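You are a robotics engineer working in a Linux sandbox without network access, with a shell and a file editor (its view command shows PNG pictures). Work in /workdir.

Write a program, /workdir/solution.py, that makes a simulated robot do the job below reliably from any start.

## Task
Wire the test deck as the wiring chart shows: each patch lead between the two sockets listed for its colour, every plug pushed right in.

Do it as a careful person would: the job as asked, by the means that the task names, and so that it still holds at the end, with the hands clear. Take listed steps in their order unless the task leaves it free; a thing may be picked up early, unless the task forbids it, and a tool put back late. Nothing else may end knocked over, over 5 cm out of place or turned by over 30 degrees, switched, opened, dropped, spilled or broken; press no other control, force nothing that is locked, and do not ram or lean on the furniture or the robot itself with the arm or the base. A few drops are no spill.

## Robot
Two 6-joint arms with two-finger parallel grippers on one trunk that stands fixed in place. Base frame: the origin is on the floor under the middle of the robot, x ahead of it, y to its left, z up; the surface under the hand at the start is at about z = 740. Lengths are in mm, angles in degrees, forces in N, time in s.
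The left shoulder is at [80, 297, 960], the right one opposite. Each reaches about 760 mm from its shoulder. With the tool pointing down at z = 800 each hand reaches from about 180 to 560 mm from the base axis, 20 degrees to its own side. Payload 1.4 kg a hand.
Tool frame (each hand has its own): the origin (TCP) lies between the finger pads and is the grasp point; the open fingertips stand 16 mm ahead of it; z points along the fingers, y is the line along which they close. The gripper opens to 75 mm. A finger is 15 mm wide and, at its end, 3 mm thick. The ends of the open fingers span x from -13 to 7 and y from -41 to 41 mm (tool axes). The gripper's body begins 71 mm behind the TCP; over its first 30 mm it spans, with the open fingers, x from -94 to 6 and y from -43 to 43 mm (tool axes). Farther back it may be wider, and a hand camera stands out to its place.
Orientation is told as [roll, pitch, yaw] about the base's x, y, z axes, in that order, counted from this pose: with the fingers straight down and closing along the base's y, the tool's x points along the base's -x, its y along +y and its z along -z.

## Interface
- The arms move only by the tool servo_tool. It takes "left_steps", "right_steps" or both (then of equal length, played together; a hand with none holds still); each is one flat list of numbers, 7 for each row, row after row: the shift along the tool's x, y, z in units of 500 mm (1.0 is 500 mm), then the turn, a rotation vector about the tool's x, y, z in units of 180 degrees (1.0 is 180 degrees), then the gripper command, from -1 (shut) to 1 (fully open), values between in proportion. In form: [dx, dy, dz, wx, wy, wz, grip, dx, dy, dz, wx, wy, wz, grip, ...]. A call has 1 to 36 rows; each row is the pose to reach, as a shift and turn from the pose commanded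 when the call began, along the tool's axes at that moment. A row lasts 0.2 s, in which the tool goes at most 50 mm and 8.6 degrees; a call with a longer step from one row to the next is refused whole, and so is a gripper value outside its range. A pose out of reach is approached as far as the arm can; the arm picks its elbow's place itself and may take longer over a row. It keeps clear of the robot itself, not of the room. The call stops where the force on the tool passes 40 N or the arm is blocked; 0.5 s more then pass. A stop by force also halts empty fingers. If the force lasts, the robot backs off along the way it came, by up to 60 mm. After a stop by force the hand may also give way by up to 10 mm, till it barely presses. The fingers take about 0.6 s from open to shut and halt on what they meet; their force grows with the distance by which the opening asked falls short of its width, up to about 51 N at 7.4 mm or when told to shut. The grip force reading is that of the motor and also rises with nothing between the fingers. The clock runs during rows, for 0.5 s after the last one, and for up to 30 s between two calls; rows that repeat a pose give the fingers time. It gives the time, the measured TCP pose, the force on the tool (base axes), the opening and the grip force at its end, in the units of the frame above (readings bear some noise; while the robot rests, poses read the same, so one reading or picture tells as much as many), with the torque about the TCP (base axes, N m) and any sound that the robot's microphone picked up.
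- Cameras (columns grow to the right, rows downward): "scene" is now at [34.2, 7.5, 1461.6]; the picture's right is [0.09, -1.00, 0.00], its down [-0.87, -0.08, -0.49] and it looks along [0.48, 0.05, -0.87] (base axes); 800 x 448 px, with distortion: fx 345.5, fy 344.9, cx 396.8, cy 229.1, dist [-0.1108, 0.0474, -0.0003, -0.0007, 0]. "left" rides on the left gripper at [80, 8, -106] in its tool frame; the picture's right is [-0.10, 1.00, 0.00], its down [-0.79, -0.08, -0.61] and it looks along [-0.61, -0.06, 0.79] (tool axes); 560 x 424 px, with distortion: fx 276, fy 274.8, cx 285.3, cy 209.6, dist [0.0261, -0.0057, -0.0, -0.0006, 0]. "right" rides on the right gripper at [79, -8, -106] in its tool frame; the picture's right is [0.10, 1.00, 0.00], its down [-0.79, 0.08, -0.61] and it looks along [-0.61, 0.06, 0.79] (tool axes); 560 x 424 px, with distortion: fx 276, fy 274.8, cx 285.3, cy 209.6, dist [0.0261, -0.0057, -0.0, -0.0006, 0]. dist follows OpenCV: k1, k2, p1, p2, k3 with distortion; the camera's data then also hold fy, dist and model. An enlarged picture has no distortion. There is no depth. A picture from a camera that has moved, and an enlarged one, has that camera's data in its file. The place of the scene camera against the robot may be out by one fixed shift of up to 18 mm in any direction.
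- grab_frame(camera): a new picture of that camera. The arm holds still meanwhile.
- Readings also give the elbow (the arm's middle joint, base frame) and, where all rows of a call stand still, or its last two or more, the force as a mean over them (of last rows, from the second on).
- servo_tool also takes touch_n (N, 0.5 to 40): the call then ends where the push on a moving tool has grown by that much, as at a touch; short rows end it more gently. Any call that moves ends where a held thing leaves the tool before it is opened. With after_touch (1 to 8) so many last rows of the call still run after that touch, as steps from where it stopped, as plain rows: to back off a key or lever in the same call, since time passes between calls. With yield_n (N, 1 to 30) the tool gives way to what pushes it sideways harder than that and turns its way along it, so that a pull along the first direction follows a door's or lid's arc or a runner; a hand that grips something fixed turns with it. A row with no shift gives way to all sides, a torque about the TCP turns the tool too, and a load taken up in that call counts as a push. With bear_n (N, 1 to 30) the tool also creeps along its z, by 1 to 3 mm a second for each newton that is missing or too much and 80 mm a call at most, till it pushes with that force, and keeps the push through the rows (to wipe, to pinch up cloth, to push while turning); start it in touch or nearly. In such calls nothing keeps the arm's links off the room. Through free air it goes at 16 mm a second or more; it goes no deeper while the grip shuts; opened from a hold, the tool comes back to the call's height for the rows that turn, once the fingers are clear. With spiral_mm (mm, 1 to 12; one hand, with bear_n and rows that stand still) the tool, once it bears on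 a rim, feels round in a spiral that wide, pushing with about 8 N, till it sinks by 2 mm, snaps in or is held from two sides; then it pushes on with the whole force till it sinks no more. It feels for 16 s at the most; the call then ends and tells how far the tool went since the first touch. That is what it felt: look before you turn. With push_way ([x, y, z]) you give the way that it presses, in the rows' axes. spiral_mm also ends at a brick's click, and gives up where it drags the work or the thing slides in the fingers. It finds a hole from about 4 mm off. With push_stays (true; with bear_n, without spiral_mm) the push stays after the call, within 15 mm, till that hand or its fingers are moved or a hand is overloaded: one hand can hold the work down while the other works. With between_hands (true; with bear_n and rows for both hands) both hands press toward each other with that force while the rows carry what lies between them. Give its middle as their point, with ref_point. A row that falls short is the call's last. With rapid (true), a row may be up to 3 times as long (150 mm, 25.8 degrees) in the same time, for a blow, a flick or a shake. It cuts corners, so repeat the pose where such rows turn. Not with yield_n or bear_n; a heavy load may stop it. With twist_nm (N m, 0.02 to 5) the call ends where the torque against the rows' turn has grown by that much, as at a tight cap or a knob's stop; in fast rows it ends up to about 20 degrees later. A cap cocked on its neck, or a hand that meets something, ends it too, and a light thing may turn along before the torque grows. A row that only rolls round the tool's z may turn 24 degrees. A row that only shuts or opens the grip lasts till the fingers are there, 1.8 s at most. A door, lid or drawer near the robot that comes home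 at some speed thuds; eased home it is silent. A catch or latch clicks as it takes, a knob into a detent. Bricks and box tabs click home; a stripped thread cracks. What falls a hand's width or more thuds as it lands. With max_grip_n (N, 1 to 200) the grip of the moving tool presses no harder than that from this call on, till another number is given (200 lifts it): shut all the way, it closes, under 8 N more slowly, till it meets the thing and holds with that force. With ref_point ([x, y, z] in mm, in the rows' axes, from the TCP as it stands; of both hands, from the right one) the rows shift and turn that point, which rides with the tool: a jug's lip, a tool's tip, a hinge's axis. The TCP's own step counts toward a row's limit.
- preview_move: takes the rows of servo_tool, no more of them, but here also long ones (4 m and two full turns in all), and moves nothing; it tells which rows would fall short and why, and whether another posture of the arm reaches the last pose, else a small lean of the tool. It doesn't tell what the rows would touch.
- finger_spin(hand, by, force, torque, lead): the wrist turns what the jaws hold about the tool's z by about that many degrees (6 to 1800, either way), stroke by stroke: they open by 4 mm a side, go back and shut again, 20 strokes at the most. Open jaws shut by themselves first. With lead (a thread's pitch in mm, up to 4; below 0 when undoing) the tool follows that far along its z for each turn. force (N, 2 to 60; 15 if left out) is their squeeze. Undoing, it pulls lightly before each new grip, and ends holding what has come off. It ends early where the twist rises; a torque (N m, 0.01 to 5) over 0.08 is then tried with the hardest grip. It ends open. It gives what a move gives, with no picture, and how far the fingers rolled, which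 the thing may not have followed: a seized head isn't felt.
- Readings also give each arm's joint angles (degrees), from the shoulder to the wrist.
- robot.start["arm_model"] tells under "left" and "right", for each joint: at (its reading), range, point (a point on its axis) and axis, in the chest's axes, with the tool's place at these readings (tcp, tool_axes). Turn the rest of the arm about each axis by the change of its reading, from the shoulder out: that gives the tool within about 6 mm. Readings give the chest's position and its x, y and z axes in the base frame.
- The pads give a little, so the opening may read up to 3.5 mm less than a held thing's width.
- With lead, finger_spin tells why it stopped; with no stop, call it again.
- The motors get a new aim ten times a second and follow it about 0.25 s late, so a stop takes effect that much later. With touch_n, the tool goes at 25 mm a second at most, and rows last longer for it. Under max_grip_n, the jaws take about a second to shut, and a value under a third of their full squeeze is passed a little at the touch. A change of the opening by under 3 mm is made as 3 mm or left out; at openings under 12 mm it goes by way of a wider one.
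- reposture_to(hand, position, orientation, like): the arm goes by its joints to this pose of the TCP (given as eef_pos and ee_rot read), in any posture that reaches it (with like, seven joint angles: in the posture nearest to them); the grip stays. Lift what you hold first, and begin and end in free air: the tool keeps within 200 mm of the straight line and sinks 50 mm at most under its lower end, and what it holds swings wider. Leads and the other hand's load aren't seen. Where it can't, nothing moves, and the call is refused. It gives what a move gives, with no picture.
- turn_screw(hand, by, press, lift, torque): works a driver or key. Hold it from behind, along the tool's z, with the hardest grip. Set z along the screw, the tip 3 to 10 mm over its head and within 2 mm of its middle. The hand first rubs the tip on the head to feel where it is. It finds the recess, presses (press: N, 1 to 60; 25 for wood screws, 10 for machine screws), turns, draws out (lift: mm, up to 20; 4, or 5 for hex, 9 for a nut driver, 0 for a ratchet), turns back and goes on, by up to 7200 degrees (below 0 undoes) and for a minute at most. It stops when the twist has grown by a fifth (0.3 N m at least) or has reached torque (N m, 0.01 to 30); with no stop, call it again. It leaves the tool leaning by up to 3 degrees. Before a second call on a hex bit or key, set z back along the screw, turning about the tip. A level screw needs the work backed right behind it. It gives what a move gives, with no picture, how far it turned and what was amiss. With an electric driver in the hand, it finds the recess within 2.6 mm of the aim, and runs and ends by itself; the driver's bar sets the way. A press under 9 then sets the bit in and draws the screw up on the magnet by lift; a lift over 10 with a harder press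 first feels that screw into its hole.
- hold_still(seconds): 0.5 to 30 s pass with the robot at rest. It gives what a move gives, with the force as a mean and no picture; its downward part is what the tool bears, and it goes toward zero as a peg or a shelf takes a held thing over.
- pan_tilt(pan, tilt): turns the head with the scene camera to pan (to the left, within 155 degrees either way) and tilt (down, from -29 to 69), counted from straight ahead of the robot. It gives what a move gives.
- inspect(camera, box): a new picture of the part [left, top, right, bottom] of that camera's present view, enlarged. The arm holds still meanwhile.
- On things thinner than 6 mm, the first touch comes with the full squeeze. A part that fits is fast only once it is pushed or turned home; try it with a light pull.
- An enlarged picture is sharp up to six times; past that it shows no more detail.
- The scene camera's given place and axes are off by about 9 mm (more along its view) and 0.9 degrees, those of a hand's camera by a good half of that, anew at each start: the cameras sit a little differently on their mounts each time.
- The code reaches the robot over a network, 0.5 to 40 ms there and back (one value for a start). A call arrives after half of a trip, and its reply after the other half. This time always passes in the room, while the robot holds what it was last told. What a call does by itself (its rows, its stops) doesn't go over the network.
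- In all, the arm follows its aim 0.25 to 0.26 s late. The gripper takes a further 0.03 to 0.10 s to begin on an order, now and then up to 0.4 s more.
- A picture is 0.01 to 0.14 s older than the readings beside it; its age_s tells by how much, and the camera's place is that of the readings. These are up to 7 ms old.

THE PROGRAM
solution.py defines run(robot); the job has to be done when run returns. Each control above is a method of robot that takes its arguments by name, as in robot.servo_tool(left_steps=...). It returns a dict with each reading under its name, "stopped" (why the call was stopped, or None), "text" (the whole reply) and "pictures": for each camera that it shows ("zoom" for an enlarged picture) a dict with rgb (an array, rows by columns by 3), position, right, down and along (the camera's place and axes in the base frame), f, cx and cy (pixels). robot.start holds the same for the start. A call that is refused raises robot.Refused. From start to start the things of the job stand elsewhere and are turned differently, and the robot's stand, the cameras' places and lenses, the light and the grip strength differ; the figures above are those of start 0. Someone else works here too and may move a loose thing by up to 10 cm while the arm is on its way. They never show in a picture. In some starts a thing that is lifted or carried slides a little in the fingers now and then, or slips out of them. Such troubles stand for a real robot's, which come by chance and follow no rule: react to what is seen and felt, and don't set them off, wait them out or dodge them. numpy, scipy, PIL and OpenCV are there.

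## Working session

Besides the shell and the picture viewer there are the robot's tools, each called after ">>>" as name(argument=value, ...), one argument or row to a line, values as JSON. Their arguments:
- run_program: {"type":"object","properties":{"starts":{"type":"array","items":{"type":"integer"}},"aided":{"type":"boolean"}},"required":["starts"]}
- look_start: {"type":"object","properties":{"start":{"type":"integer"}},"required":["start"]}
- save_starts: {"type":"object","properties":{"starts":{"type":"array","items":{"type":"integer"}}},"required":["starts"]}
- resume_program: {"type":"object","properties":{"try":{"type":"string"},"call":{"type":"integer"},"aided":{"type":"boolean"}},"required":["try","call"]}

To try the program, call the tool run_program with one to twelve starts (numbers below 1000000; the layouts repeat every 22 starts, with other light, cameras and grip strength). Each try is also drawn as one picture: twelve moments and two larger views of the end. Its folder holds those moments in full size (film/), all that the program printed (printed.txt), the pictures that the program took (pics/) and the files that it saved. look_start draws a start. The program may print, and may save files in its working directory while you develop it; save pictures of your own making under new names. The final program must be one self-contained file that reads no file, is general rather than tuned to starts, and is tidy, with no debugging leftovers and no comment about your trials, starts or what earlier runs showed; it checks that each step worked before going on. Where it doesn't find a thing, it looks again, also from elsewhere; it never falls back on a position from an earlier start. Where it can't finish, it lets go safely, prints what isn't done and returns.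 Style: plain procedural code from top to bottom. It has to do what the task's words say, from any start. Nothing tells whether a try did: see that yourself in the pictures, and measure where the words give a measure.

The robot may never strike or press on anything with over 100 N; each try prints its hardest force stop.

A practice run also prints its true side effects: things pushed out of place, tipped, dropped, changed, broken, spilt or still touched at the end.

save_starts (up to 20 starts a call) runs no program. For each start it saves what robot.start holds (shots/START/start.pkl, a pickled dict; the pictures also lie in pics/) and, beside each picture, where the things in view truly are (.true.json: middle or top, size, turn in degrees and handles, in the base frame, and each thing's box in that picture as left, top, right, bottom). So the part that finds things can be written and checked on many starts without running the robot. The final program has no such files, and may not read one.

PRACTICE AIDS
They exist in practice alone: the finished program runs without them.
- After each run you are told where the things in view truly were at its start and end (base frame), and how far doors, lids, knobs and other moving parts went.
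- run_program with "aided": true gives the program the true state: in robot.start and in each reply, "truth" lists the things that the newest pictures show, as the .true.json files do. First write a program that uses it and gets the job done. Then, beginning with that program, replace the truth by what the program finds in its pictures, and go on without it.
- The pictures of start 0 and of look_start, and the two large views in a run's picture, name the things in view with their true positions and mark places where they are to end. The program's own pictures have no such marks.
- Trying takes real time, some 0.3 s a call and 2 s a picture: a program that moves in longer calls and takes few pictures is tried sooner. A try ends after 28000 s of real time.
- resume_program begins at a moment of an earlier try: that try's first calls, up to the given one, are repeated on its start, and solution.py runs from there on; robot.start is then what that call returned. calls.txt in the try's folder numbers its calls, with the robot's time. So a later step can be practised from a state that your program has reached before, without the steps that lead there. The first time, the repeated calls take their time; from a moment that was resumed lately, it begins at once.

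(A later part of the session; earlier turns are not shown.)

```bash
cd /workdir; cat dev/p_base.py dev/p_arm.py
```

```text
"""Wires the test deck with the patch leads as the wiring chart shows.

The plugs lie flat and have to go in upright. So each lead is laid out in front of the deck, a plug is gripped
across its body, the other hand's fingers turn it in that grip till it points down, and it is pushed home.
Lengths are in mm and angles in degrees. A pose is a position and a matrix whose columns are the tool's axes.
"""
from contextlib import suppress
from functools import lru_cache
from itertools import product
from types import SimpleNamespace

import cv2
import numpy as np
from scipy.ndimage import map_coordinates
from scipy.optimize import least_squares, linear_sum_assignment
from scipy.spatial.transform import Rotation

SIDE = {"left": 1, "right": -1}
OTHER = {"left": "right", "right": "left"}
UP = np.array([0.0, 0.0, 1.0])
FINGERS_DOWN = np.diag([-1.0, 1.0, -1.0])
JOINT_LOW = np.array([-145, -85, 25, -85, 5, -115])
JOINT_HIGH = np.array([170, 115, 172, 85, 175, 115])

# The deck's frame has its origin on the top between the two rows of sockets, x to the rear and y to the left.
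TABLE_Z, DECK_Z = 740.0, 772.0
DECK_FRONT, DECK_REAR, DECK_HALF = -87.0, 124.0, 180.0
SOCKETS = np.array([[50.0 if n < 8 else -50.0, (3.5 - n % 8) * 44, 0] for n in range(16)])

# A plug's measures from the middle of its body.
BODY_RADIUS, BODY_END, PIN_RADIUS, PIN_END = 6.0, 13.0, 2.0, 29.0
PIN_LENGTH = PIN_END - BODY_END

S = SimpleNamespace()


# ---------------------------------------------------------------- geometry

def turn(axis, degrees):
    c, s = np.cos(np.radians(degrees)), np.sin(np.radians(degrees))
    rows = {"x": [[1, 0, 0], [0, c, -s], [0, s, c]], "y": [[c, 0, s], [0, 1, 0], [-s, 0, c]], "z": [[c, -s, 0], [s, c, 0], [0, 0, 1]]}
    return np.array(rows[axis])


def spin(vector):
    return cv2.Rodrigues(np.radians(vector))[0]


def spin_between(start, end):
    """The rotation vector, in the start's axes, that leads from one set of axes to another."""
    return Rotation.from_matrix(start.T @ end).as_rotvec(degrees=True)


def facing(heading, lean=0.0, roll=0.0):
    """Tool axes with the fingers down, then tipped ahead by lean; the camera looks toward heading."""
    return turn("z", heading) @ turn("y", -lean) @ turn("x", roll) @ FINGERS_DOWN


def bearing(vector):
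    return np.degrees(np.arctan2(vector[1], vector[0]))


def length(vector):
    return np.linalg.norm(vector, axis=-1)


def ramp(value, low, high):
    return np.clip((value - low) / (high - low), 0, 1)


def on_deck(points):
    return S.deck_origin + np.asarray(points) @ S.deck_axes.T


def in_deck(points):
    return (points - S.deck_origin) @ S.deck_axes


# ---------------------------------------------------------------- pictures

def as_view(picture):
    axes = np.column_stack([picture["right"], picture["down"], picture["along"]])
    return {"rgb": picture["rgb"], "at": np.array(picture["position"], float), "axes": axes,
            "f": picture["f"], "centre": np.array([picture["cx"], picture["cy"]])}


def project(view, points):
    d = (points - view["at"]) @ view["axes"]
    return view["centre"] + view["f"] * d[..., :2] / np.maximum(d[..., 2:], 1.0)


def onto_level(view, pixels, z):
    xy = (pixels - view["centre"]) / view["f"]
    rays = np.concatenate([xy, np.ones_like(xy[..., :1])], -1) @ view["axes"].T
    return view["at"] + rays * (z - view["at"][2]) / rays[..., 2:]


def level_grid(x_range, y_range, z, step=1.0):
    """Points of a level plane, laid out as the robot sees them: x falls with the rows and y with the columns."""
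    x, y = np.meshgrid(np.arange(x_range[1], x_range[0], -step), np.arange(y_range[1], y_range[0], -step), indexing="ij")
    return np.dstack([x, y, np.full_like(x, z)])


def sample(views, grid):
    """The colours that the views show at the grid's points, and which of the points they show."""
    picture = np.zeros(grid.shape[:2] + (3,), np.float32)
    best = np.zeros(grid.shape[:2], np.float32)
    for view in views:
        u, v = np.moveaxis(project(view, grid).astype(np.float32), -1, 0)
        height, width = view["rgb"].shape[:2]
        inside = np.minimum(np.minimum(u, width - 1 - u), np.minimum(v, height - 1 - v))
        better = inside > best
        picture[better] = cv2.remap(view["rgb"], u, v, cv2.INTER_LINEAR)[better]
        best[better] = inside[better]
    return picture, best > 0


def grey(picture):
    return np.log(picture.astype(np.float32).mean(2) + 12)


def peaks(score, count, apart):
    score, found = score.astype(np.float32), []
    for _ in range(count):
        _, value, _, (col, row) = cv2.minMaxLoc(score)
        found.append((row, col, value))
        cv2.circle(score, (col, row), apart, -1e6, -1)
    return found


def summit(score):
    """The place of a score's peak, to a fraction of a pixel, and its height; 0 if it lies on the border."""
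    row, col, value = peaks(score, 1, 1)[0]
    if not (0 < row < score.shape[0] - 1 and 0 < col < score.shape[1] - 1):
        return np.zeros(2), 0
    lines = score[row - 1:row + 2, col], score[row, col - 1:col + 2]
    return np.array([row, col]) + [(a - c) / (2 * (a - 2 * b + c) - 1e-9) for a, b, c in lines], value


# ---------------------------------------------------------------- the arms

# An arm's errors: 6 joint offsets, 6 sags under the hand's weight, and its camera's shift and turn on the mount.
USUAL_ERRORS = np.array([0] * 6 + [0, 0.2, 0.2, 0.9, 0.35, 0] + [0] * 6)
ERROR_SPREAD = np.array([1.5] * 6 + [0.01, 0.3, 0.3, 0.3, 0.3, 0.1] + [6] * 3 + [0.6] * 3)
# Friction makes each joint trail its command by about this angle, in the way that it last turned.
USUAL_TRAIL = np.array([0.3, 0.7, 0.55, 0.4, 0.45, 0.35])
# Points of the gripper's outside, with the camera; below its shoulders the robot keeps them ahead of BODY_FRONT.
GRIPPER = np.array([[x, side * y, z] for side in (-1, 1) for x, y, z in [
    (7, 16, 16), (-6, 16, 16), (7, 20, 0), (-20, 20, 0), (7, 26, -20), (-36, 26, -20), (-60, 34, -50), (7, 45, -71), (-45, 45, -71),
    (-94, 45, -71), (-94, 45, -101), (-90, 45, -170), (100, 30, -85), (60, 30, -85), (100, 30, -125)]])
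BODY_FRONT = 158


class Setback(Exception):
    """A step didn't work; the message tells what."""


def chain(hand, joints):
    """The tool's pose at these joint angles, and the lever of the hand's weight about each joint."""
    side = SIDE[hand]
    links = [([60, 300 * side, 960], "z", -side, 0), ([20, 0, 0], "y", 1, 0), ([0, 0, 264], "y", 1, 90),
             ([245, 0, 60], "y", 1, 90), ([0, 0, -74], "x", side, 90), ([0, 0, 0], "z", side, 0)]
    point, axes, points, hinges = np.zeros(3), np.eye(3), [], []
    for (link, axis, sense, zero), angle in zip(links, joints):
        point = point + axes @ link
        points.append(point)
        hinges.append(sense * axes[:, "xyz".index(axis)])
        axes = axes @ turn(axis, sense * (angle - zero))
    arms, hinges = point + axes @ [-4, 0, -56] - points, np.array(hinges)
    return point + axes @ [-44, 0, -166.3], axes @ FINGERS_DOWN, (arms[:, 0] * hinges[:, 1] - arms[:, 1] * hinges[:, 0]) / 200


def joints_for(hand, position, axes):
    """The joint angles for a pose, or None if it is out of reach."""
    side, forearm = SIDE[hand], np.hypot(245, 60)
    wrist = position + axes @ [-44, 0, -166.3] - [60, 300 * side, 960]
    m = turn("z", -bearing(wrist)) @ axes @ FINGERS_DOWN
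    pitch = np.arctan2(m[0, 2], m[2, 2])
    out, up = length(wrist[:2]) - 20 + 74 * np.sin(pitch), wrist[2] + 74 * np.cos(pitch)
    span = np.hypot(out, up)
    if not 20 < span < 264 + forearm:
        return None
    shoulder = np.pi / 2 - np.arctan2(up, out) - np.arccos((264 ** 2 + span ** 2 - forearm ** 2) / (2 * 264 * span))
    elbow = np.pi - np.arccos((264 ** 2 + forearm ** 2 - span ** 2) / (2 * 264 * forearm)) + np.arctan2(60, 245)
    return np.degrees([-side * np.radians(bearing(wrist)), shoulder, elbow, pitch + np.pi - shoulder - elbow,
                       np.pi / 2 - side * np.arcsin(np.clip(m[1, 2], -1, 1)), side * np.arctan2(m[1, 0], m[1, 1])])


def true_pose(hand, joints, errors, base):
    position, axes, _ = chain(hand, joints + errors[:6] + errors[6:12] * chain(hand, joints)[2])
    return turn("z", base[3]) @ (position - [400, 0, 0]) + [400, 0, 0] + base[:3], turn("z", base[3]) @ axes


def read_joints(hand, position, axes):
    """What the joints read when the tool truly has this pose, or None if it is out of reach."""
    back, errors = turn("z", -S.base[3]), S.errors[hand]
    joints = joints_for(hand, back @ (position - [400, 0, 0] - S.base[:3]) + [400, 0, 0], back @ axes)
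    return None if joints is None else joints - errors[:6] - errors[6:12] * chain(hand, joints)[2]


def room(hand, position, axes):
    """How far the nearest joint stays from its limit in this pose, or the gripper from the robot's body."""
    joints = read_joints(hand, position, axes)
    if joints is None:
        return -90
    x, y, z = (position - S.base[:3] + GRIPPER @ axes.T).T
    return min((joints - JOINT_LOW).min(), (JOINT_HIGH - joints).min(), np.max([x - BODY_FRONT, abs(y) - 500, z - 910], 0).min())


def joints_now(hand):
    return np.delete(S.now[hand + "_joint angles"], 2)


def pose(hand):
    return true_pose(hand, joints_now(hand), S.errors[hand], S.base)


def outward(hand, point):
    return bearing(point - [60, 300 * SIDE[hand], 0])


def play(rows, **options):
    """Sends rows of (shift, turn) for each hand, with the grip that it has been given."""
    steps = {hand + "_steps": [float(x) for shift, angle in own for x in (*shift / 500, *angle / 180, S.opening[hand] / 37.5 - 1)]
             for hand, own in rows.items()}
    try:
        S.now = S.robot.servo_tool(**steps, **options)
    except S.robot.Refused as refusal:
        raise Setback(f"a move was refused: {refusal}") from refusal
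    trace(rows, options)  #DBG


def stay(hand, count, **options):
    play({hand: [(np.zeros(3), np.zeros(3))] * count}, **options)


def set_grip(hand, opening, **options):
    S.opening[hand] = opening
    stay(hand, 3, **options)


def track_for(hand, waypoints, pace):
    """Poses to command, at most pace mm apart, that lead the trailing joints through the waypoints; and the last joint angles."""
    def near(a, b, step):
        return length(a[0] - b[0]) < step and np.trace(a[1].T @ b[1]) > 1 + 2 * np.cos(np.radians(8.3))

    joints = joints_now(hand)
    track = [chain(hand, joints + S.lag[hand])[:2]]
    for goal in waypoints:
        target = read_joints(hand, *goal)
        if target is None:
            raise Setback(f"the {hand} hand can't reach {goal[0].round()}")
        S.lag[hand] = np.clip(S.lag[hand] + 8 * (target - joints), -S.trail[hand], S.trail[hand])
        for count in range(2, 400):
            leg = [chain(hand, between + S.lag[hand])[:2] for between in np.linspace(joints, target, count)]
            if all(near(a, b, pace) for a, b in zip(leg, leg[1:])):
                break
        track, joints = track + (leg[1:] if near(track[-1], leg[1], 49) else leg), target
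    return track, joints


def move(paths, pace=45, again=True):
    """Leads each of the hands through its list of poses."""
    before = dict(S.lag)
    tracks = {hand: track_for(hand, waypoints, pace) for hand, waypoints in paths.items()}
    count = max(len(track) for track, _ in tracks.values()) + 1
    for first in range(0, count - 1, 36):
        rows = {}
        for hand, (track, _) in tracks.items():
            (origin, start), *rest = (track + track[-1:] * count)[first:min(first + 37, count)]
            rows[hand] = [(start.T @ (position - origin), spin_between(start, axes)) for position, axes in rest]
        play(rows)
        if S.now["stopped"]:
            raise Setback("a move was stopped")
    for hand, (_, target) in tracks.items():
        if length(pose(hand)[0] - paths[hand][-1][0]) > 25:
            if not again:
                raise Setback(f"the {hand} hand was held up")
            move({hand: paths[hand][-1:]}, 20, again=False)
            continue
        miss, trail = np.clip(target - joints_now(hand), -0.6, 0.6), S.trail[hand]
        S.trail[hand] = np.clip(trail + 0.06 * miss * (S.lag[hand] - before[hand]) / trail, USUAL_TRAIL / 2, USUAL_TRAIL * 2.5)
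        S.lag[hand] = np.clip(S.lag[hand] + miss, -trail, trail)
        tracelog("      miss", pose(hand)[0] - paths[hand][-1][0], (S.trail[hand] * 100).round())  #DBG


def settle(hand, position, axes, within=1.0):
    """Nudges the soft arm till it rests at the pose."""
    for _ in range(4):
        here, now = pose(hand)
        if length(here - position) < within and length(spin_between(now, axes)) < 1.5:
            break
        move({hand: [(position, axes)]}, 20)
        if length(pose(hand)[0] - position) > 7:
            raise Setback(f"something is in the {hand} hand's way")


def placed(view, position, axes, mount):
    """The view, which is given in the tool's frame, for a tool at this pose and a camera this far off its mount."""
    return {**view, "at": position + axes @ (view["at"] + mount[:3]), "axes": axes @ spin(mount[3:]) @ view["axes"]}


def tool_view(hand, box):
    """A new picture of the hand's camera, with the camera's nominal pose in the tool's frame."""
    reply = S.robot.inspect(camera=hand, box=box)
    S.truth = reply.get("truth")  #DBG
    view = as_view(reply["pictures"]["zoom"])
    position, axes, _ = chain(hand, joints_now(hand))
    S.mount[hand] = {"at": axes.T @ (view["at"] - position), "axes": axes.T @ view["axes"]}
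    return {**view, **S.mount[hand]}


def look(hand, box=(0, 0, 560, 424)):
    return placed(tool_view(hand, list(box)), *pose(hand), S.errors[hand][12:])
```

```bash
cd /workdir; cat dev/p_held.py dev/p_setup.py dev/p_deck.py
```

```text
# ---------------------------------------------------------------- the plug in the hand

# A held plug is told by five measures: how far it lies from the PIVOT across itself, along the tool's y and along
# itself, and by its slant (toward the camera) and skew to the fingers.
PIVOT = np.array([0.5, 0, 12])
FINGER_EDGES = [([6.5, -14], [6.5, 12]), ([4.5, 16], [-3, 16]), ([-6.5, 14], [-22, -2])]


def fit_edges(view, outline, start, searches):
    """The measures for which an outline best follows the view's edges, and how well it does.

    outline(measures, nudge) gives points for many measures at once; each search gives every measure's step and span.
    """
    smooth = cv2.GaussianBlur(np.sqrt(view["rgb"].astype(np.float32) + 4), (0, 0), 1.5)
    down, right = np.gradient(smooth, axis=(0, 1))
    across = np.array([abs(np.cos(angle) * right + np.sin(angle) * down).max(2) for angle in np.arange(8) * np.pi / 8], np.float32)
    edges = np.array([cv2.GaussianBlur(edge, (0, 0), 1.5) for edge in np.sqrt(np.clip(across - 0.7 * np.roll(across, 4, 0), 0, 0.4))])
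    for steps, spans in searches:
        trials = start + np.array(list(product(*[np.arange(-span, span + 1e-6, step) for step, span in zip(steps, spans)])))
        pixels = project(view, outline(trials, 0))
        right, down = np.moveaxis(project(view, outline(trials, 0.05)) - pixels, -1, 0)
        directions = np.round(np.arctan2(right, -down) * 8 / np.pi).astype(int) % 8
        strength = map_coordinates(edges, [directions, pixels[..., 1], pixels[..., 0]], order=1).mean(1)
        start = trials[strength.argmax()]
    S.dots = getattr(S, "dots", [])[-1:] + [pixels[strength.argmax()]]  #DBG
    return start, strength.max()


def plug_axes(plugs):
    """The middles of held plugs' front faces and the ways of their pins, in the tool's frame."""
    across, aside, along, slant, skew = np.transpose(plugs)
    sin, cos, skew = np.sin(np.radians(slant)), np.cos(np.radians(slant)), np.radians(skew)
    fronts = np.stack([across * cos + (BODY_END + along) * sin, aside, (BODY_END + along) * cos - across * sin], -1)
    return PIVOT + fronts, np.stack([sin * np.cos(skew), np.sin(skew), cos * np.cos(skew)], -1)


def fit_plug(view, plug, searches):
    def outline(plugs, nudge):
        fronts, ways = plug_axes(plugs)
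        sight = (fronts - view["at"]) / length(fronts - view["at"])[:, None]
        aside = np.cross(ways, sight)
        aside /= length(aside)[:, None]
        points = ([[along + nudge, side * BODY_RADIUS, 0, 0] for along in np.linspace(-9, -1, 6) for side in (-1, 1)]
                  + [[along + nudge, side * PIN_RADIUS, 0, 0] for along in np.linspace(3, 13, 8) for side in (-1, 1)]
                  + [[0, BODY_RADIUS * np.sin(a), BODY_RADIUS * np.cos(a), 0] for a in np.linspace(-1.1, 1.1, 12) + nudge]
                  + [[PIN_LENGTH - 1.8, 1.8 * np.sin(a), 0, 1.8 * np.cos(a)] for a in np.linspace(-1, 1, 7) + nudge])
        return fronts[:, None] + np.array(points) @ np.stack([ways, aside, np.cross(ways, aside), np.cross(sight, aside)], 1)

    return fit_edges(view, outline, plug, searches)


def fit_side(view):
    """From a side view: the held plug, how well it fits, and by how much the camera truly lies off its reckoned place."""
    def outline(moves, nudge):
        x, z = np.vstack([np.linspace(a, b, 9) + nudge * np.subtract(b, a) / 10 for a, b in FINGER_EDGES]).T
        points = np.column_stack([x, np.full_like(x, 7.5 * np.sign(view["at"][1])), z]) - PIVOT
        turned = Rotation.from_euler("y", moves[:, 2:], degrees=True).as_matrix() @ points.T
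        return PIVOT + turned.transpose(0, 2, 1) + moves[:, None, :2] @ [[1, 0, 0], [0, 0, 1]]

    (x, z, angle), fit = fit_edges(view, outline, np.zeros(3), [((0.6, 0.6, 2.5), (13.2, 13.2, 5)), ((0.2, 0.2, 0.5), (0.8, 0.8, 2.5))])
    back = turn("y", -angle)
    view = {**view, "at": PIVOT + back @ (view["at"] - PIVOT - [x, 0, z]), "axes": back @ view["axes"]}
    plug, quality = fit_plug(view, np.array([1.4, 0, 4, 55, 0]), [((0.7, 1, 0.7, 4, 1), (8.4, 0, 12.6, 72, 0)), ((0.2, 1, 0.2, 1, 1), (1, 0, 1, 5, 0))])
    S.fit = x, z, angle, fit  #DBG
    return plug, min(fit, quality), -np.array([x, 0, z])


def see_from_side(holder):
    """Looks at the held plug with the other hand's camera; gives what fit_side gives."""
    helper, (position, axes) = OTHER[holder], pose(holder)
    other, own = pose(helper)
    x, y, z = (own.T @ (position + axes @ (PIVOT + [8, 0, 4]) - other) - S.mount[helper]["at"]) @ S.mount[helper]["axes"]
    view = look(helper, [int(n) for n in np.tile([285, 210], 2) + 276 / z * np.array([x - 53, y - 40, x + 53, y + 40])])
    view = {**view, "at": axes.T @ (view["at"] - position), "axes": axes.T @ view["axes"]}
    plug, quality, shift = fit_side(view)
    fit_log("side", view, 2, plug[[0, 2, 3]], quality, np.array(S.fit[:3]), S.fit[3])  #DBG
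    if quality < 0.3:
        raise Setback("the plug in the hand couldn't be made out")
    return plug, shift


def see_from_behind(hand, plug):
    """The held plug, refined by the hand's own camera."""
    view = placed(tool_view(hand, [200, 92, 380, 227]), np.zeros(3), np.eye(3), S.errors[hand][12:])
    seen, quality = fit_plug(view, plug, [((1, 0.3, 0.4, 1, 2), (0, 1.8, 6, 0, 6)), ((1, 0.1, 0.1, 1, 1), (0, 0.4, 0.5, 0, 2))])
    fit_log("own", view, 1, seen - plug, quality)  #DBG
    return seen if quality > 0.3 else plug


# ---------------------------------------------------------------- getting to know the place

def rest_pose(hand):
    return np.array([160, 615 * SIDE[hand], 1010]), facing(60 * SIDE[hand], 15)


def scene_views(points, across, down):
    """Enlarged pictures of the scene camera that cover the points, in tiles."""
    camera, reach = as_view(S.scene), S.scene["dist"]
    xy = (project(camera, np.array(points, float)) - camera["centre"]) / camera["f"]
    square = (xy ** 2).sum(1, keepdims=True)
    pixels = camera["centre"] + camera["f"] * xy * (1 + reach[0] * square + reach[1] * square ** 2)
    size = np.ptp(pixels, axis=0) / [across, down]
    half = np.maximum(size / 2 + 5, (size[::-1] / 2 + 5) * [800 / 448, 448 / 800])
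    views = []
    for tile in np.ndindex(across, down):
        middle = np.clip(pixels.min(0) + size * np.add(tile, 0.5), half, [800, 448] - half)
        reply = S.robot.inspect(camera="scene", box=[int(x) for x in (*middle - half, *middle + half)])
        views.append({**as_view(reply["pictures"]["zoom"]), **S.scene_pose})
    return views


def table_views():
    return scene_views([[x, y, TABLE_Z] for x in (160, 800) for y in (-560, 0, 640)], 3, 3)


def survey(tilt):
    """Finds the deck and reads the chart with the scene camera; returns its views of the table, or None."""
    S.now = S.robot.pan_tilt(pan=0, tilt=tilt)
    S.scene, S.scene_pose = S.robot.grab_frame(camera="scene")["pictures"]["scene"], {}
    views = table_views()
    deck = find_deck(views)
    if deck is None:
        return None
    S.deck_origin, S.deck_axes = deck
    close = scene_views(on_deck([[x, y, 0] for x in (-100, 136) for y in (-200, 200)]), 1, 1)[0]
    close = register(close, socket_pattern(np.min([length(PRINT_GRID - socket) for socket in SOCKETS], 0)), SOCKETS, (7, 3), (20, 3))
    if close is None:
        return None
    S.scene_pose = {"at": close["at"], "axes": close["axes"]}
    views = [{**view, **S.scene_pose} for view in views]
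    picture = sample([close], on_deck(PRINT_GRID))[0]
    S.deck_print, S.white["scene"] = grey(picture), np.median(picture[60:-60, 60:-60].reshape(-1, 3), 0)
    chart = read_chart(views)
    if chart is None:
        return None
    S.wiring, S.chart_corners = chart
    return views


def fingertips(views):
    """The pixels of the open fingers' tips, in pictures of one hand's camera with different things behind them."""
    light = np.max([view["rgb"].max(2) for view in views], 0).astype(np.float32)
    tips = []
    for side in (-1, 1):
        left, top = project(views[0], np.array([6, 39 * side, 16])).astype(int) - 36
        window = cv2.resize(light[top:top + 90, left:left + 72], None, fx=4, fy=4, interpolation=cv2.INTER_CUBIC)
        _, parts, boxes, _ = cv2.connectedComponentsWithStats((window < np.mean(np.percentile(window, (2, 85)))).astype(np.uint8))
        rows, cols = np.nonzero(parts == 1 + boxes[1:, 4].argmax())
        tips.append([left + (cols[rows < rows.min() + 8].mean() - 1.5) / 4, top + (rows.min() - 2) / 4])
    return np.array(tips)


def fit_errors(sightings, tips):
    """Finds the arms' errors, and the base's against the deck, that explain where the hands' cameras were seen to be."""
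    def split(x):
        return {"left": x[:18], "right": x[18:36]}, x[36:]

    def misses(x):
        errors, base = split(x)
        parts = [(errors[hand] - USUAL_ERRORS) / ERROR_SPREAD for hand in SIDE] + [base / [15, 15, 1.5, 1]]
        for hand, joints, nominal, seen in sightings:
            view = placed(nominal, *true_pose(hand, joints, errors[hand], base), errors[hand][12:])
            off = view["at"] - seen["at"] + 140 * (view["axes"][:, 2] - seen["axes"][:, 2])
            parts += [off / 0.7, np.degrees(cv2.Rodrigues(view["axes"].T @ seen["axes"])[0].ravel()) / 0.2]
        for hand, (nominal, pixels) in tips.items():
            view = placed(nominal, np.zeros(3), np.eye(3), errors[hand][12:])
            parts.append((project(view, np.array([[6, -39, 16], [6, 39, 16]])) - pixels).ravel() / 0.4)
        return np.concatenate(parts)

    fit = least_squares(misses, np.concatenate([S.errors["left"], S.errors["right"], S.base]), loss="soft_l1", f_scale=2, max_nfev=12)
    S.errors, S.base = split(fit.x)
    if tips: log("fit", len(sightings), abs(fit.fun[40:]).max(), fit.fun[40:].std(), fit.fun[-8:], "\n", S.errors["left"], "\n", S.errors["right"], S.base)  #DBG


def calibrate():
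    """Shows each hand's camera the deck in several postures to learn where the hands truly are; tells whether that worked."""
    sightings, tips = [], {}
    for hand, side in SIDE.items():
        anchor = np.array([S.deck_origin[0] - 90, side * max(side * S.deck_origin[1] + 70, 40), 0])
        views, colours = [], []
        for x, y, z, heading, lean, roll in [(0, 20, 920, -25, 5, 0), (-10, 40, 870, -60, 0, 0), (30, -60, 900, 20, 20, 0), (30, -20, 900, -20, 20, 25),
                                             (40, 30, 835, -10, 22, 0), (110, -10, 840, -35, 25, 0), (20, -50, 880, -25, 50, 0),
                                             (20, 0, 900, -20, 20, -25), (-30, 70, 950, -30, 0, 0), (70, 20, 960, -30, 30, 0)]:
            goal = anchor + [x, y * side, z], facing(heading * side, lean, roll * side)
            if room(hand, *goal) < 4:
                continue
            with suppress(Setback):
                move({hand: [goal]})
            views.append(tool_view(hand, [0, 0, 560, 424]))
            guess = placed(views[-1], *pose(hand), S.errors[hand][12:])
            seen = register(guess, S.deck_print, MARKS, (12, 6, 3) if colours else (55, 12, 6, 3), (20, 8))
            0 and log("  sight", hand, None if seen is None else (seen["matched"], seen["at"] - guess["at"]))  #DBG
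            if seen is not None and seen["matched"] >= (15 if colours else 24):
                sightings.append((hand, joints_now(hand), views[-1], seen))
                picture, shown = sample([seen], on_deck(level_grid((-80, 110), (-170, 170), 0, 3)))
                light = picture[shown]
                colours.append(np.median(light[light.sum(1) > np.median(light.sum(1))], 0))
                if len(colours) in (1, 3):
                    fit_errors(sightings, {})
        move({hand: [rest_pose(hand)]})
        if len(colours) < 4:
            return False
        S.white[hand], tips[hand] = np.median(colours, 0), (views[0], fingertips(views))
        0 and log("white", (np.array(colours) / S.white[hand]).round(2).tolist())  #DBG
    fit_errors(sightings, tips)
    return True


# ---------------------------------------------------------------- the deck

PRINT_STEP = 0.5
PRINT_GRID = level_grid((-100, 136), (-196, 196), 0, PRINT_STEP)
MARKS = np.array([socket + [ahead, 0, 0] for socket in SOCKETS for ahead in (0, -19, 22)])


def socket_pattern(radius):
    """A socket's brightness by the distance from its middle: a dark disc with a bright ring."""
    return (np.clip(radius - 6, 0, 1) + 0.5 * np.exp(-(radius - 2.7) ** 2)).astype(np.float32)


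def find_deck(views):
    """The deck's origin and axes from its two rows of sockets, or None."""
    grid = level_grid((220, 720), (-420, 450), DECK_Z)
    picture = np.pad(grey(sample(views, grid)[0]), 10, mode="edge")
    score = cv2.matchTemplate(picture, socket_pattern(np.hypot(*np.mgrid[-10:11, -10:11])), cv2.TM_CCOEFF_NORMED)
    spots = np.array([grid[row, col] for row, col, _ in peaks(score, 40, 15)])
    hits, seen = np.zeros(16, bool), None
    for first in spots:
        for span in first - spots:
            apart = round(length(span) / 44)
            if not 3 <= apart <= 7 or span[1] < 1.2 * abs(span[0]):
                continue
            axes = turn("z", bearing(span) - 90) * length(span) / (44 * apart)
            for n in (0, 8):
                gaps = length((first + (SOCKETS - SOCKETS[n]) @ axes.T)[:, None] - spots)
                if (gaps.min(1) < 5).sum() > hits.sum():
                    hits, seen = gaps.min(1) < 5, spots[gaps.argmin(1)]
    if hits.sum() < 13:
        return None
    fit = least_squares(lambda p: (SOCKETS[hits] @ turn("z", p[2]).T + [p[0], p[1], DECK_Z] - seen[hits]).ravel(), [*seen[hits].mean(0)[:2], 0])
    return np.array([*fit.x[:2], DECK_Z]), turn("z", fit.x[2])


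def register(view, pattern, marks, searches, slack):
    """The view with its pose corrected so that the pattern's marks fall where it shows them, or None.

    searches are the distances within which the marks are sought, pass by pass; slack is how far the pose may be off.
    """
    start, change, about = view, np.zeros(6), view["at"] + 140 * view["axes"][:, 2]

    def changed(c):
        return {**start, "at": about + spin(c[3:]) @ (start["at"] - about) + c[:3], "axes": spin(c[3:]) @ start["axes"]}

    for search in searches:
        rough = search > 15
        pad, half = int(search / PRINT_STEP), int((21 if rough else 10) / PRINT_STEP)
        grid = level_grid((-100 - search, 136 + search), (-196 - search, 196 + search), 0, PRINT_STEP)
        picture, seen = sample([view], on_deck(grid))
        picture, points, pixels = grey(picture), [], []
        for mark in SOCKETS if rough else marks:
            row, col = np.round((PRINT_GRID[0, 0, :2] - mark[:2]) / PRINT_STEP).astype(int) - half
            if seen[row + pad:row + pad + 2 * half, col + pad:col + pad + 2 * half].mean() < (0.5 if rough else 0.98):
                continue
            place, value = summit(cv2.matchTemplate(picture[row:row + 2 * (half + pad), col:col + 2 * (half + pad)],
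                                                    pattern[row:row + 2 * half, col:col + 2 * half], cv2.TM_CCOEFF_NORMED))
            if value > (0.5 if rough else 0.7):
                points.append(on_deck(mark))
                pixels.append(project(view, on_deck(mark - np.append((place - pad) * PRINT_STEP, 0))))
        if len(points) < 4:
            return None
        points, pixels = np.array(points), np.array(pixels)

        def misses(c):
            return (onto_level(changed(c), pixels, DECK_Z) - points)[:, :2]

        if rough:
            shifts = misses(change)
            change[:2] -= shifts[(length(shifts[:, None] - shifts) < 16).sum(1).argmax()]
        change = least_squares(lambda c: np.append(np.arcsinh(misses(c) / (search / 12)), c / np.repeat(slack, 3)), change, loss="soft_l1").x
        view = changed(change)
    matched = (length(misses(change)) < 1).sum()
    return {**view, "matched": matched} if matched >= 4 else None
```

```bash
cd /workdir; cat dev/p_plugs.py dev/p_dbg.py dev/x5.py dev/mk.sh dev/sm.py; python3 dev/sm.py 022 -b | cut -c1-200 | head -120
```

```text
# ---------------------------------------------------------------- lying plugs

@lru_cache(None)
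def plug_zones(heading, step):
    """Averaging weights for the parts of a lying plug in a level_grid picture; heading is the way of its pin."""
    reach = int(45 / step)
    x, y = -np.mgrid[-reach:reach + 1, -reach:reach + 1] * step
    c, s = np.cos(np.radians(heading)), np.sin(np.radians(heading))
    along, aside = c * x + s * y, abs(c * y - s * x)
    limits = {"body": (-12.5, 12.5, 0, 5.5), "flanks": (-12, 12, 8.5, 11), "front": (16, 26, 3.5, 6), "rear": (-26, -16, 5, 8),
              "pin": (16, 27, 0, 1), "beyond": (33, 42, 0, 2), "cone": (-21, -15, 0, 2), "cord": (-42, -26, 0, 4),
              "fingers": (-20, 10, 9, 20)}
    zones = {}
    for name, (start, end, inner, outer) in limits.items():
        mask = ramp(along, start - step, start) * ramp(along, end + step, end) * ramp(aside, inner - step, inner) * ramp(aside, outer + step, outer)
        zones[name] = (mask / mask.sum()).astype(np.float32)
    return {**zones, "shape": zones["body"] - zones["flanks"] - 0.4 * zones["front"] - 0.4 * zones["rear"]}


def find_plugs(views, grid, colour, white, allowed):
    """Lying plugs of a colour, the likeliest first: the middle of the body, the way of the pin, and how crowded it is."""
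    step = grid[0, 0, 0] - grid[1, 0, 0]
    picture, seen = sample(views, grid)
    picture /= white
    coarse = np.clip(cv2.resize(picture.mean(2), None, fx=step / 4, fy=step / 4, interpolation=cv2.INTER_AREA) * 120, 1, 255)
    surround = cv2.resize(cv2.medianBlur(coarse.astype(np.uint8), 15), picture.shape[1::-1]) / 120
    share = (colour_share(picture, colour, surround) * seen).astype(np.float32)
    disc = cv2.getStructuringElement(cv2.MORPH_ELLIPSE, (int(3.5 / step) * 2 + 1,) * 2)
    cords = cv2.dilate(cv2.morphologyEx(share, cv2.MORPH_TOPHAT, disc), disc)
    glint = cv2.dilate(ramp(cv2.morphologyEx(picture.min(2), cv2.MORPH_TOPHAT, disc) / surround, 0.1, 0.4), np.ones((3, 3)))
    tint = np.log(cv2.blur(picture, (3, 3)) + 0.05)
    tint -= 0.7 * tint.mean(2, keepdims=True)
    things = ramp(length(tint - np.median(tint[seen & allowed], 0)), 0.25, 0.4)
    reach, play = int(45 / step), int(4 / step)
    maps = [np.pad(m.astype(np.float32), reach + play) for m in (share, cords, glint, things)]
    rough = np.array([cv2.filter2D(share, -1, plug_zones(heading, step)["shape"]) for heading in range(0, 180, 12)])
    found = []

    def match(row, col, heading):
        window = maps[0][row:row + 2 * (reach + play) + 1, col:col + 2 * (reach + play) + 1]
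        down, right, value = peaks(cv2.matchTemplate(window, plug_zones(heading, step)["shape"], cv2.TM_CCORR), 1, 1)[0]
        return value, row + down, col + right, heading

    for row, col, value in peaks(rough.max(0) * allowed, 8, int(14 / step)):
        if value < 0.3:
            break
        value, row, col, axis = max(match(row, col, 12 * rough[:, row, col].argmax() + change) for change in range(-8, 9, 2))
        own, cord, shine, near = (m[row:row + 2 * reach + 1, col:col + 2 * reach + 1] for m in maps)
        for heading in (axis, axis + 180):
            z = plug_zones(heading, step)
            ends = (z["cord"] * cord + z["cone"] * own + z["pin"] * shine - z["beyond"] * np.maximum(own, cord)).sum()
            found.append(SimpleNamespace(score=value * (1 + ends) / 4, at=grid[0, 0] - step * np.array([row - play, col - play, 0]),
                                         way=heading, crowd=(z["fingers"] * near).sum()))
    plugs = []
    for plug in sorted(found, key=lambda plug: -plug.score):
        if all(length(plug.at - other.at) > 16 for other in plugs):
            plugs.append(plug)
    log("   plugs", colour, " | ".join("%.2f %d,%d w%d c%.2f" % (p.score, p.at[0], p.at[1], p.way, p.crowd) for p in plugs[:3]))  #DBG
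    return [plug for plug in plugs if plug.score > 0.56]


def behind_chart(points):
    """How far the points lie within the chart's outline, were it a solid wedge; below 0 they are clear of it."""
    left, right = S.chart_corners
    along = (left - right) / length(left - right)
    offset = points - right
    deep = offset @ np.cross(along, UP) - 0.25 * offset[..., 2]
    return np.minimum(deep, np.minimum(offset @ along, length(left - right) - offset @ along))


def plugs_on_table(views, camera, colour, x_range, y_range, step=1.0):
    grid = level_grid(x_range, y_range, TABLE_Z + BODY_RADIUS, step)
    x, y, _ = np.moveaxis(in_deck(grid), -1, 0)
    free = ((x < DECK_FRONT) | (x > DECK_REAR) | (abs(y) > DECK_HALF)) & (behind_chart(grid) < 0)
    return find_plugs(views, grid, colour, S.white[camera], free)


import pickle, time, sys
np.set_printoptions(precision=1, suppress=True, linewidth=250)
LOG = []
def log(*a):
    line = " ".join("%.2f" % x if isinstance(x, (float, np.floating)) else str(x) for x in a).replace("np.float64", "").replace("np.int64", "").replace("array", "")
    with open("log.txt", "a") as f: f.write(line + "\n")
def tracelog(*a):
    with open("trace.txt", "a") as f: f.write(" ".join(str(x) for x in a) + "\n")
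def trace(rows, options):
    r = S.now
    with open("rows.pkl", "ab") as f: pickle.dump((S.robot.n, rows, options, {k: v for k, v in r.items() if k not in ("pictures", "truth")}), f)
    with open("trace.txt", "a") as f:
        for h in rows:
            p, R = pose(h)
            f.write("#%d t%.1f r%.0f %s n%d %s p%s e%s F%s op%.1f gf%.0f %s %s %s\n" % (S.robot.n, r["time_s"], time.time() - S.t0, h[0], len(rows[h]), sys._getframe(3).f_code.co_name, p, Rotation.from_matrix(R @ FINGERS_DOWN).as_euler("xyz", degrees=True),
                    np.array(r[h + "_contact_force"]), r[h + "_opening"], r[h + "_gripper_force"], {k: v for k, v in options.items() if k != "push_way"} or "", (r["stopped"] or "")[:110], (r.get("heard") or "") + "".join(" SHORT " + l[-90:] for l in r["text"].split("\n") if "out of reach" in l)))
class Counted:
    def __init__(s, robot, n=0): s.robot, s.n, s.start, s.Refused = robot, n, robot.start, robot.Refused
    def __getattr__(s, name):
        def call(**kw):
            s.n += 1
            return getattr(s.robot, name)(**kw)
        return call
def dump(name, thing):
    pickle.dump(thing, open("%s.pkl" % name, "wb"))
def save_state(name):
    dump(name, {**{k: v for k, v in vars(S).items() if k not in ("robot", "now")}, "n": S.robot.n})
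def load_state(robot, path):
    d = pickle.load(open(path, "rb")); vars(S).update(d); S.robot = Counted(robot, d["n"]); S.now = robot.start; S.t0 = time.time()
def true_plugs(colour):
    """truth in my world frame: (body middle, pin direction)"""
    out = []
    for t in getattr(S, "truth", None) or []:
        if t["name"] == colour + " banana plug":
            a, b = np.radians(t.get("yaw", 0) - 90), np.radians(t.get("tilt", 0))
            d = np.array([np.cos(a) * np.sin(b), np.sin(a) * np.sin(b), -np.cos(b)])
            Rb = turn("z", S.base[3])
            out.append((Rb @ (np.array(t["centre"]) - 4 * d - [400, 0, 0]) + [400, 0, 0] + S.base[:3], Rb @ d))
    return out
def held_truth(hand, colour):
    p, R = pose(hand)
    return [(R.T @ (c - p), np.degrees(np.arccos((R.T @ d)[2]))) for c, d in true_plugs(colour) if length(c - p) < 40]
def held_log(hand, views, angle, held, sides=()):
    log("   held prior", angle, "->", held.angle, "centre", held.tip - 29 * held.way, "x", S.fit[0], "score", S.fit[1], "truth", held_truth(hand, S.colour))
    name = "held_%03d_%s" % (S.robot.n, S.colour)
    dump(name, dict(views=[placed(v, np.zeros(3), np.eye(3), S.errors[hand][12:]) for v in views], prior=angle, truth=held_truth(hand, S.colour), sides=sides, hand=hand))
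    for n, v in enumerate(sides): cv2.imwrite(name.replace("held", "side%d" % n) + ".jpg", v["rgb"][:, :, ::-1])
    im = views[1]["rgb"][:, :, ::-1].copy()
    for p in S.fit[2]: cv2.circle(im, tuple(int(round(v)) for v in p), 1, (0, 255, 0), -1)
    cv2.imwrite(name + ".jpg", im)
def held_snap(hand, tag):
    v = tool_view(hand, [200, 92, 380, 227])
    name = "%s_%03d_%s" % (tag, S.robot.n, S.colour)
    dump(name, placed(v, np.zeros(3), np.eye(3), S.errors[hand][12:]))
    cv2.imwrite(name + ".jpg", v["rgb"][:, :, ::-1])
def overview(name):
    v = scene_views(on_deck([[x, y, 0] for x in (-240, 150) for y in (-280, 280)]), 1, 1)[0]
    cv2.imwrite(name + ".jpg", v["rgb"][:, :, ::-1])
def fit_log(tag, view, count, *a):
    log("   " + tag, "#%d" % S.robot.n, *a)
    name = "%s_%04d_%s" % (tag, S.robot.n, S.colour)
    if SAVE: dump(name, {**view, "rgb": cv2.imencode(".jpg", view["rgb"], [1, 97])[1]})
    im = view["rgb"][:, :, ::-1].copy()
    for p in np.vstack(S.dots[-count:]): cv2.circle(im, tuple(int(round(v)) for v in p), 2, (0, 255, 0), -1)
    cv2.imwrite(name + ".jpg", im)
SAVE = False


def run(robot):
    S.robot, S.now, S.t0 = Counted(robot), robot.start, time.time()
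    S.errors, S.base, S.white, S.seated = {hand: USUAL_ERRORS for hand in SIDE}, np.zeros(4), {}, set()
    S.failed, S.mount = [], {}
    S.opening, S.lag, S.trail = dict.fromkeys(SIDE, 75), dict.fromkeys(SIDE, np.zeros(6)), dict.fromkeys(SIDE, USUAL_TRAIL)
    move({hand: [rest_pose(hand)] for hand in SIDE})
    views = survey(58)
    S.plugs = {colour: plugs_on_table(views, "scene", colour, *TABLE_RANGE)[:2] for colour in COLOURS}
    calibrate()
    log("calls", S.robot.n, time.time() - S.t0, "deck", S.deck_origin, bearing(S.deck_axes[:, 0]))
    for n, colour in enumerate([lead_order()[k] for k in ((0, 1, 7), (2, 3, 5), (1, 4, 6))[int(S.deck_origin[0]) % 3]]):
        wire(colour)
        with suppress(Setback):
            move({hand: [ready_pose(hand)] for hand in SIDE})
        overview("o_%d_%s" % (n, colour))
    log("END", "calls", S.robot.n, time.time() - S.t0, "missing", sorted(n + 1 for n in set(range(16)) - S.seated))
#!/bin/bash
cd /workdir; f=""; for n in base deck chart plugs arm setup held work "$@"; do if [ -f dev/p_$n.py ]; then f="$f dev/p_$n.py"; else f="$f dev/$n.py"; fi; done
cat $f > solution.py; python3 -c "import ast;ast.parse(open('solution.py').read())"; wc -l solution.py
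import sys,re,glob
num=lambda l:[float(x) for x in re.findall(r'-?\d+\.?\d*',l)]
# one line per step
args=[a for a in sys.argv[1:] if not a.startswith('-')]; only='-b' in sys.argv
for d in sorted(sum([glob.glob(f'runs/{a}*') for a in args],[])):
    out=[];cur='';head='';n_ok=0
    for l in open(f'{d}/log.txt'):
        if l.startswith('calls'): head=' '.join(l.split()[4:]).replace('772. ]','')
        elif re.match(r'[a-z]+ \d+ t=',l):
            if cur: out.append(cur)
            w=l.split(); n=num(l.split('cost')[-1])
            cur=f'{w[0][:3]}{w[1]} {w[3]} '+('UNPLUG' if 'UNPLUG' in l else f'{w[4][0]}{w[5]}{"b" if w[6]=="True" else ""}{"" if w[7]=="True" else "X"} ({n[1]:.0f},{n[2]:.0f},w{n[3]:.0f})')
        elif l.startswith('   side'): n=num(l); cur+=f' |{n[1]:.0f},{n[2]:.0f},{n[3]:.0f}'+(f'q{n[4]*100:.0f}' if n[4]<.38 else '')
        elif l.startswith('   pin'): cur+=' p%.1f'%num(l)[0]
        elif l.startswith('   regrip'): cur+=' RG'
        elif l.startswith('   aim'): cur+=' >'
        elif l.startswith('   feel'): cur+='f'
        elif l.startswith('   push') and not l.startswith('   push 2 '): cur+='!' if 'snap' in l else '.'
        elif l.startswith('SETBACK'): cur+=' SB'+' '.join(l.split()[2:])[:48]
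        elif l.startswith('END'): head+=' '+' '.join(l.split()[2:])
    out.append(cur)
    keep=[c for c in out if not only or 'SB' in c or 'UNPLUG' in c or c.count('>')>1 or c.count('|')>2 or 'RG' in c]
    print('==',d[5:],head,f'steps {len(out)}'); print('\n'.join(keep))
== 022_start34 [438.1 61.9  -0.44 417 959.32 missing [1, 2, 3, 5, 6, 9, 10, 11, 12, 13, 14, 15] steps 11
pur7 #120 r0 (-141,-20,w160) |5,7,77 p2.6 RG |-4,6,11 >..!
blu8 #190 r0 (-141,-176,w304) |2,2,86 p2.7 |-4,4,14 >ffffffff >.!
blu16 #259 r12 (-124,-98,w242) |1,7,103 p2.9 |-4,9,12 >ffffffff >ffffffff >!
ora12 #359 r0X (-125,-106,w268) SB#361 its plug wasn't where it had been seen
ora12 #370 r-12X (-125,-106,w268) SB#372 its plug wasn't where it had been seen
ora12 #381 r12X (-125,-106,w268) SB#383 its plug wasn't where it had been seen
ora12 #392 r24X (-125,-106,w268) SB#394 its plug wasn't where it had been seen SB#403 no plug of it was found where a hand can ta SB#411 no plug of it was found where a hand can ta
== 022_start35 [431.9 -38.5  -0.84 663 1845.82 missing [1, 2, 3, 4, 7, 8, 9, 10, 11, 12, 13, 16] steps 10
blu8 #55 l0X (-72,352,w166) SB#73 no plug of it was found where a hand can tak SB#81 no plug of it was found where a hand can tak SB#89 no plug of it was found where a hand can tak SB#97 no plug of it
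gre6 #119 r12 (131,-356,w178) |-0,7,103 p2.6 RG |-4,4,11 >fff.!
gre15 #193 r12 (-132,-54,w224) |7,4,91 p2.9 RG |-5,7,10 p2.6 RG |-2,1,11 >ffffffff >.!
yel5 #276 r0 (-132,-260,w194) SB#283 a move was stopped
yel5 #292 r0 (-118,-309,w194) |3,5,92 p2.6 |-2,6,12 >ffffffff >.!
yel5 #373 UNPLUG RG |1,2,12 >ffffffff >ffffffff >ffffff.!
yel5 #467 UNPLUG RG |1,1,13 >ffffffff >.!
yel5 #535 UNPLUG RG |1,1,10 >ffffffff >ffffffff >.!
yel14 #608 r12 (-117,-25,w124) |7,1,82 p2.9 RG |2,1,10 >.!
== 022_start36 [429.5 34.  -0.20 550 1454.24 missing [1, 2, 3, 5, 6, 9, 10, 11, 14, 15] steps 8
pur4 #55 l12 (140,350,w186) |1,6,102 p2.7 |-4,7,10 >ffffffff >ffffffff >. >fff!
pur7 #160 r0 (-140,-38,w170) |9,2,73 p2.9 RG |-1,5,10 >ffffffff >ffffffff >ffffffff >!
blu16 #335 r12 (-132,-86,w236) |1,5,102 p2.9 |-5,9,13 p2.6 RG |-5,3,9 p2.6 |-4,3,12 >.!
ora12 #460 UNPLUG RG |-1,-0,12 >.!
ora13 #498 l0 (-148,195,w122) |4,-1,83 p2.9 RG |-3,2,10 >!
== 022_start37 [366.9 -27.6  0.71 856 2330.05 missing [1, 2, 3, 5, 6, 7, 8, 9, 10, 11, 14, 15, 16] steps 14
pur4 #51 l12 (209,337,w152) SB#58 something is in the left hand's way
pur4 #78 l12 (209,337,w152) SB#84 something is in the left hand's way
pur4 #172 UNPLUG RG |2,-0,12 >fffff.!
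pur4 #215 UNPLUG RG |-1,-0,12 >.!
pur4 #252 UNPLUG RG |-1,0,13 >ffffffff >ffffffff >..! SB#325 no plug of it was found where a hand can ta SB#344 no plug of it was found where a hand can ta SB#363 no plug of it was found where a hand 
ora12 #445 r0 (90,-263,w190) |3,0,91 p3.2 |-2,1,13 >ffffffff >!
ora12 #516 UNPLUG RG |-1,2,14 >ffffffff >ffffffff >ffffffff >ffffffff SB#606 its plug didn't go home in socket 12
ora12 #668 UNPLUG RG |-0,1,13 >!
ora12 #705 UNPLUG RG |0,1,12 >!
ora13 #741 r0 (-155,-110,w264) SB#745 the right hand was held up
ora13 #754 r-12 (-155,-110,w264) |2,5,91 p3.2 |-4,6,14 >ffffffff >ffffffff >ffffffff >!
== 022_start38 [372.9 -86.8  -0.41 771 1930.46 missing [1, 2, 3, 4, 5, 6, 7, 8, 9, 10, 11, 12, 13, 14, 15, 16] steps 14
pur4 #72 r12 (-115,-0,w336) SB#78 something is in the right hand's way
pur4 #87 r12 (-115,-0,w336) SB#93 something is in the right hand's way
pur4 #122 r-12 (-132,-36,w100) |3,2,87 p2.6 |-4,4,10 p2.6 |-4,4,11 p2.6 |-4,4,12 >ffffffff >ffffffff >ffffffff >ffffffff SB#254 its plug didn't go home in socket 4
pur4 #267 r12 (-140,32,w288) SB#269 its plug wasn't where it had been seen
pur4 #278 r12 (-140,32,w288) SB#280 its plug wasn't where it had been seen
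blu8 #323 r0 (-144,-129,w88) SB#330 a move was stopped
blu8 #339 r-12 (-144,-129,w88) |4,4,66 p3.0 |-0,3,19 >ffffffff >ffffffff >ffffffff >ffffffff SB#437 its plug didn't go home in socket 8
blu8 #450 r0 (-134,-70,w98) |2,4,91 p2.6 |-4,6,10 >ffffffff >ffffffff >ffffffff >ffffffff SB#558 its plug didn't go home in socket 8 SB#571 no plug of it was found where a hand can ta SB#579 no plug o
ora12 #635 UNPLUG RG |-0,1,13 >ffffffff >ffffffff >ffffffff >ffffffff SB#720 its plug didn't go home in socket 12 SB#733 no plug of it was found where a hand can ta SB#741 no plug of it was found wher
== 022_start39 [439. 63.4  0.22 587 1549.84 missing [4, 5, 6, 7, 8, 12, 13, 14, 15, 16] steps 10
bla9 #123 l0 (-147,101,w182) |8,1,71 p3.0 RG |-7,6,10 p3.0 RG |-0,2,10 >ffffffff >. >ffffffff >...!
red2 #238 l0 (-145,201,w194) SB#250 a move was stopped
red2 #259 l0 (-147,195,w198) |3,-0,90 p2.5 |-6,2,12 p2.5 RG |-3,1,10 >.!
whi3 #391 l12 (-123,-18,w96) |1,8,102 p3.0 RG |-5,3,14 p3.0 |-5,3,7 p3.0 |-5,3,9 SB#452 its plug couldn't be turned upright
whi3 #464 l12 (-127,-12,w224) |7,6,88 p2.5 RG |-5,6,12 p2.8 RG |1,2,9 >.!
```

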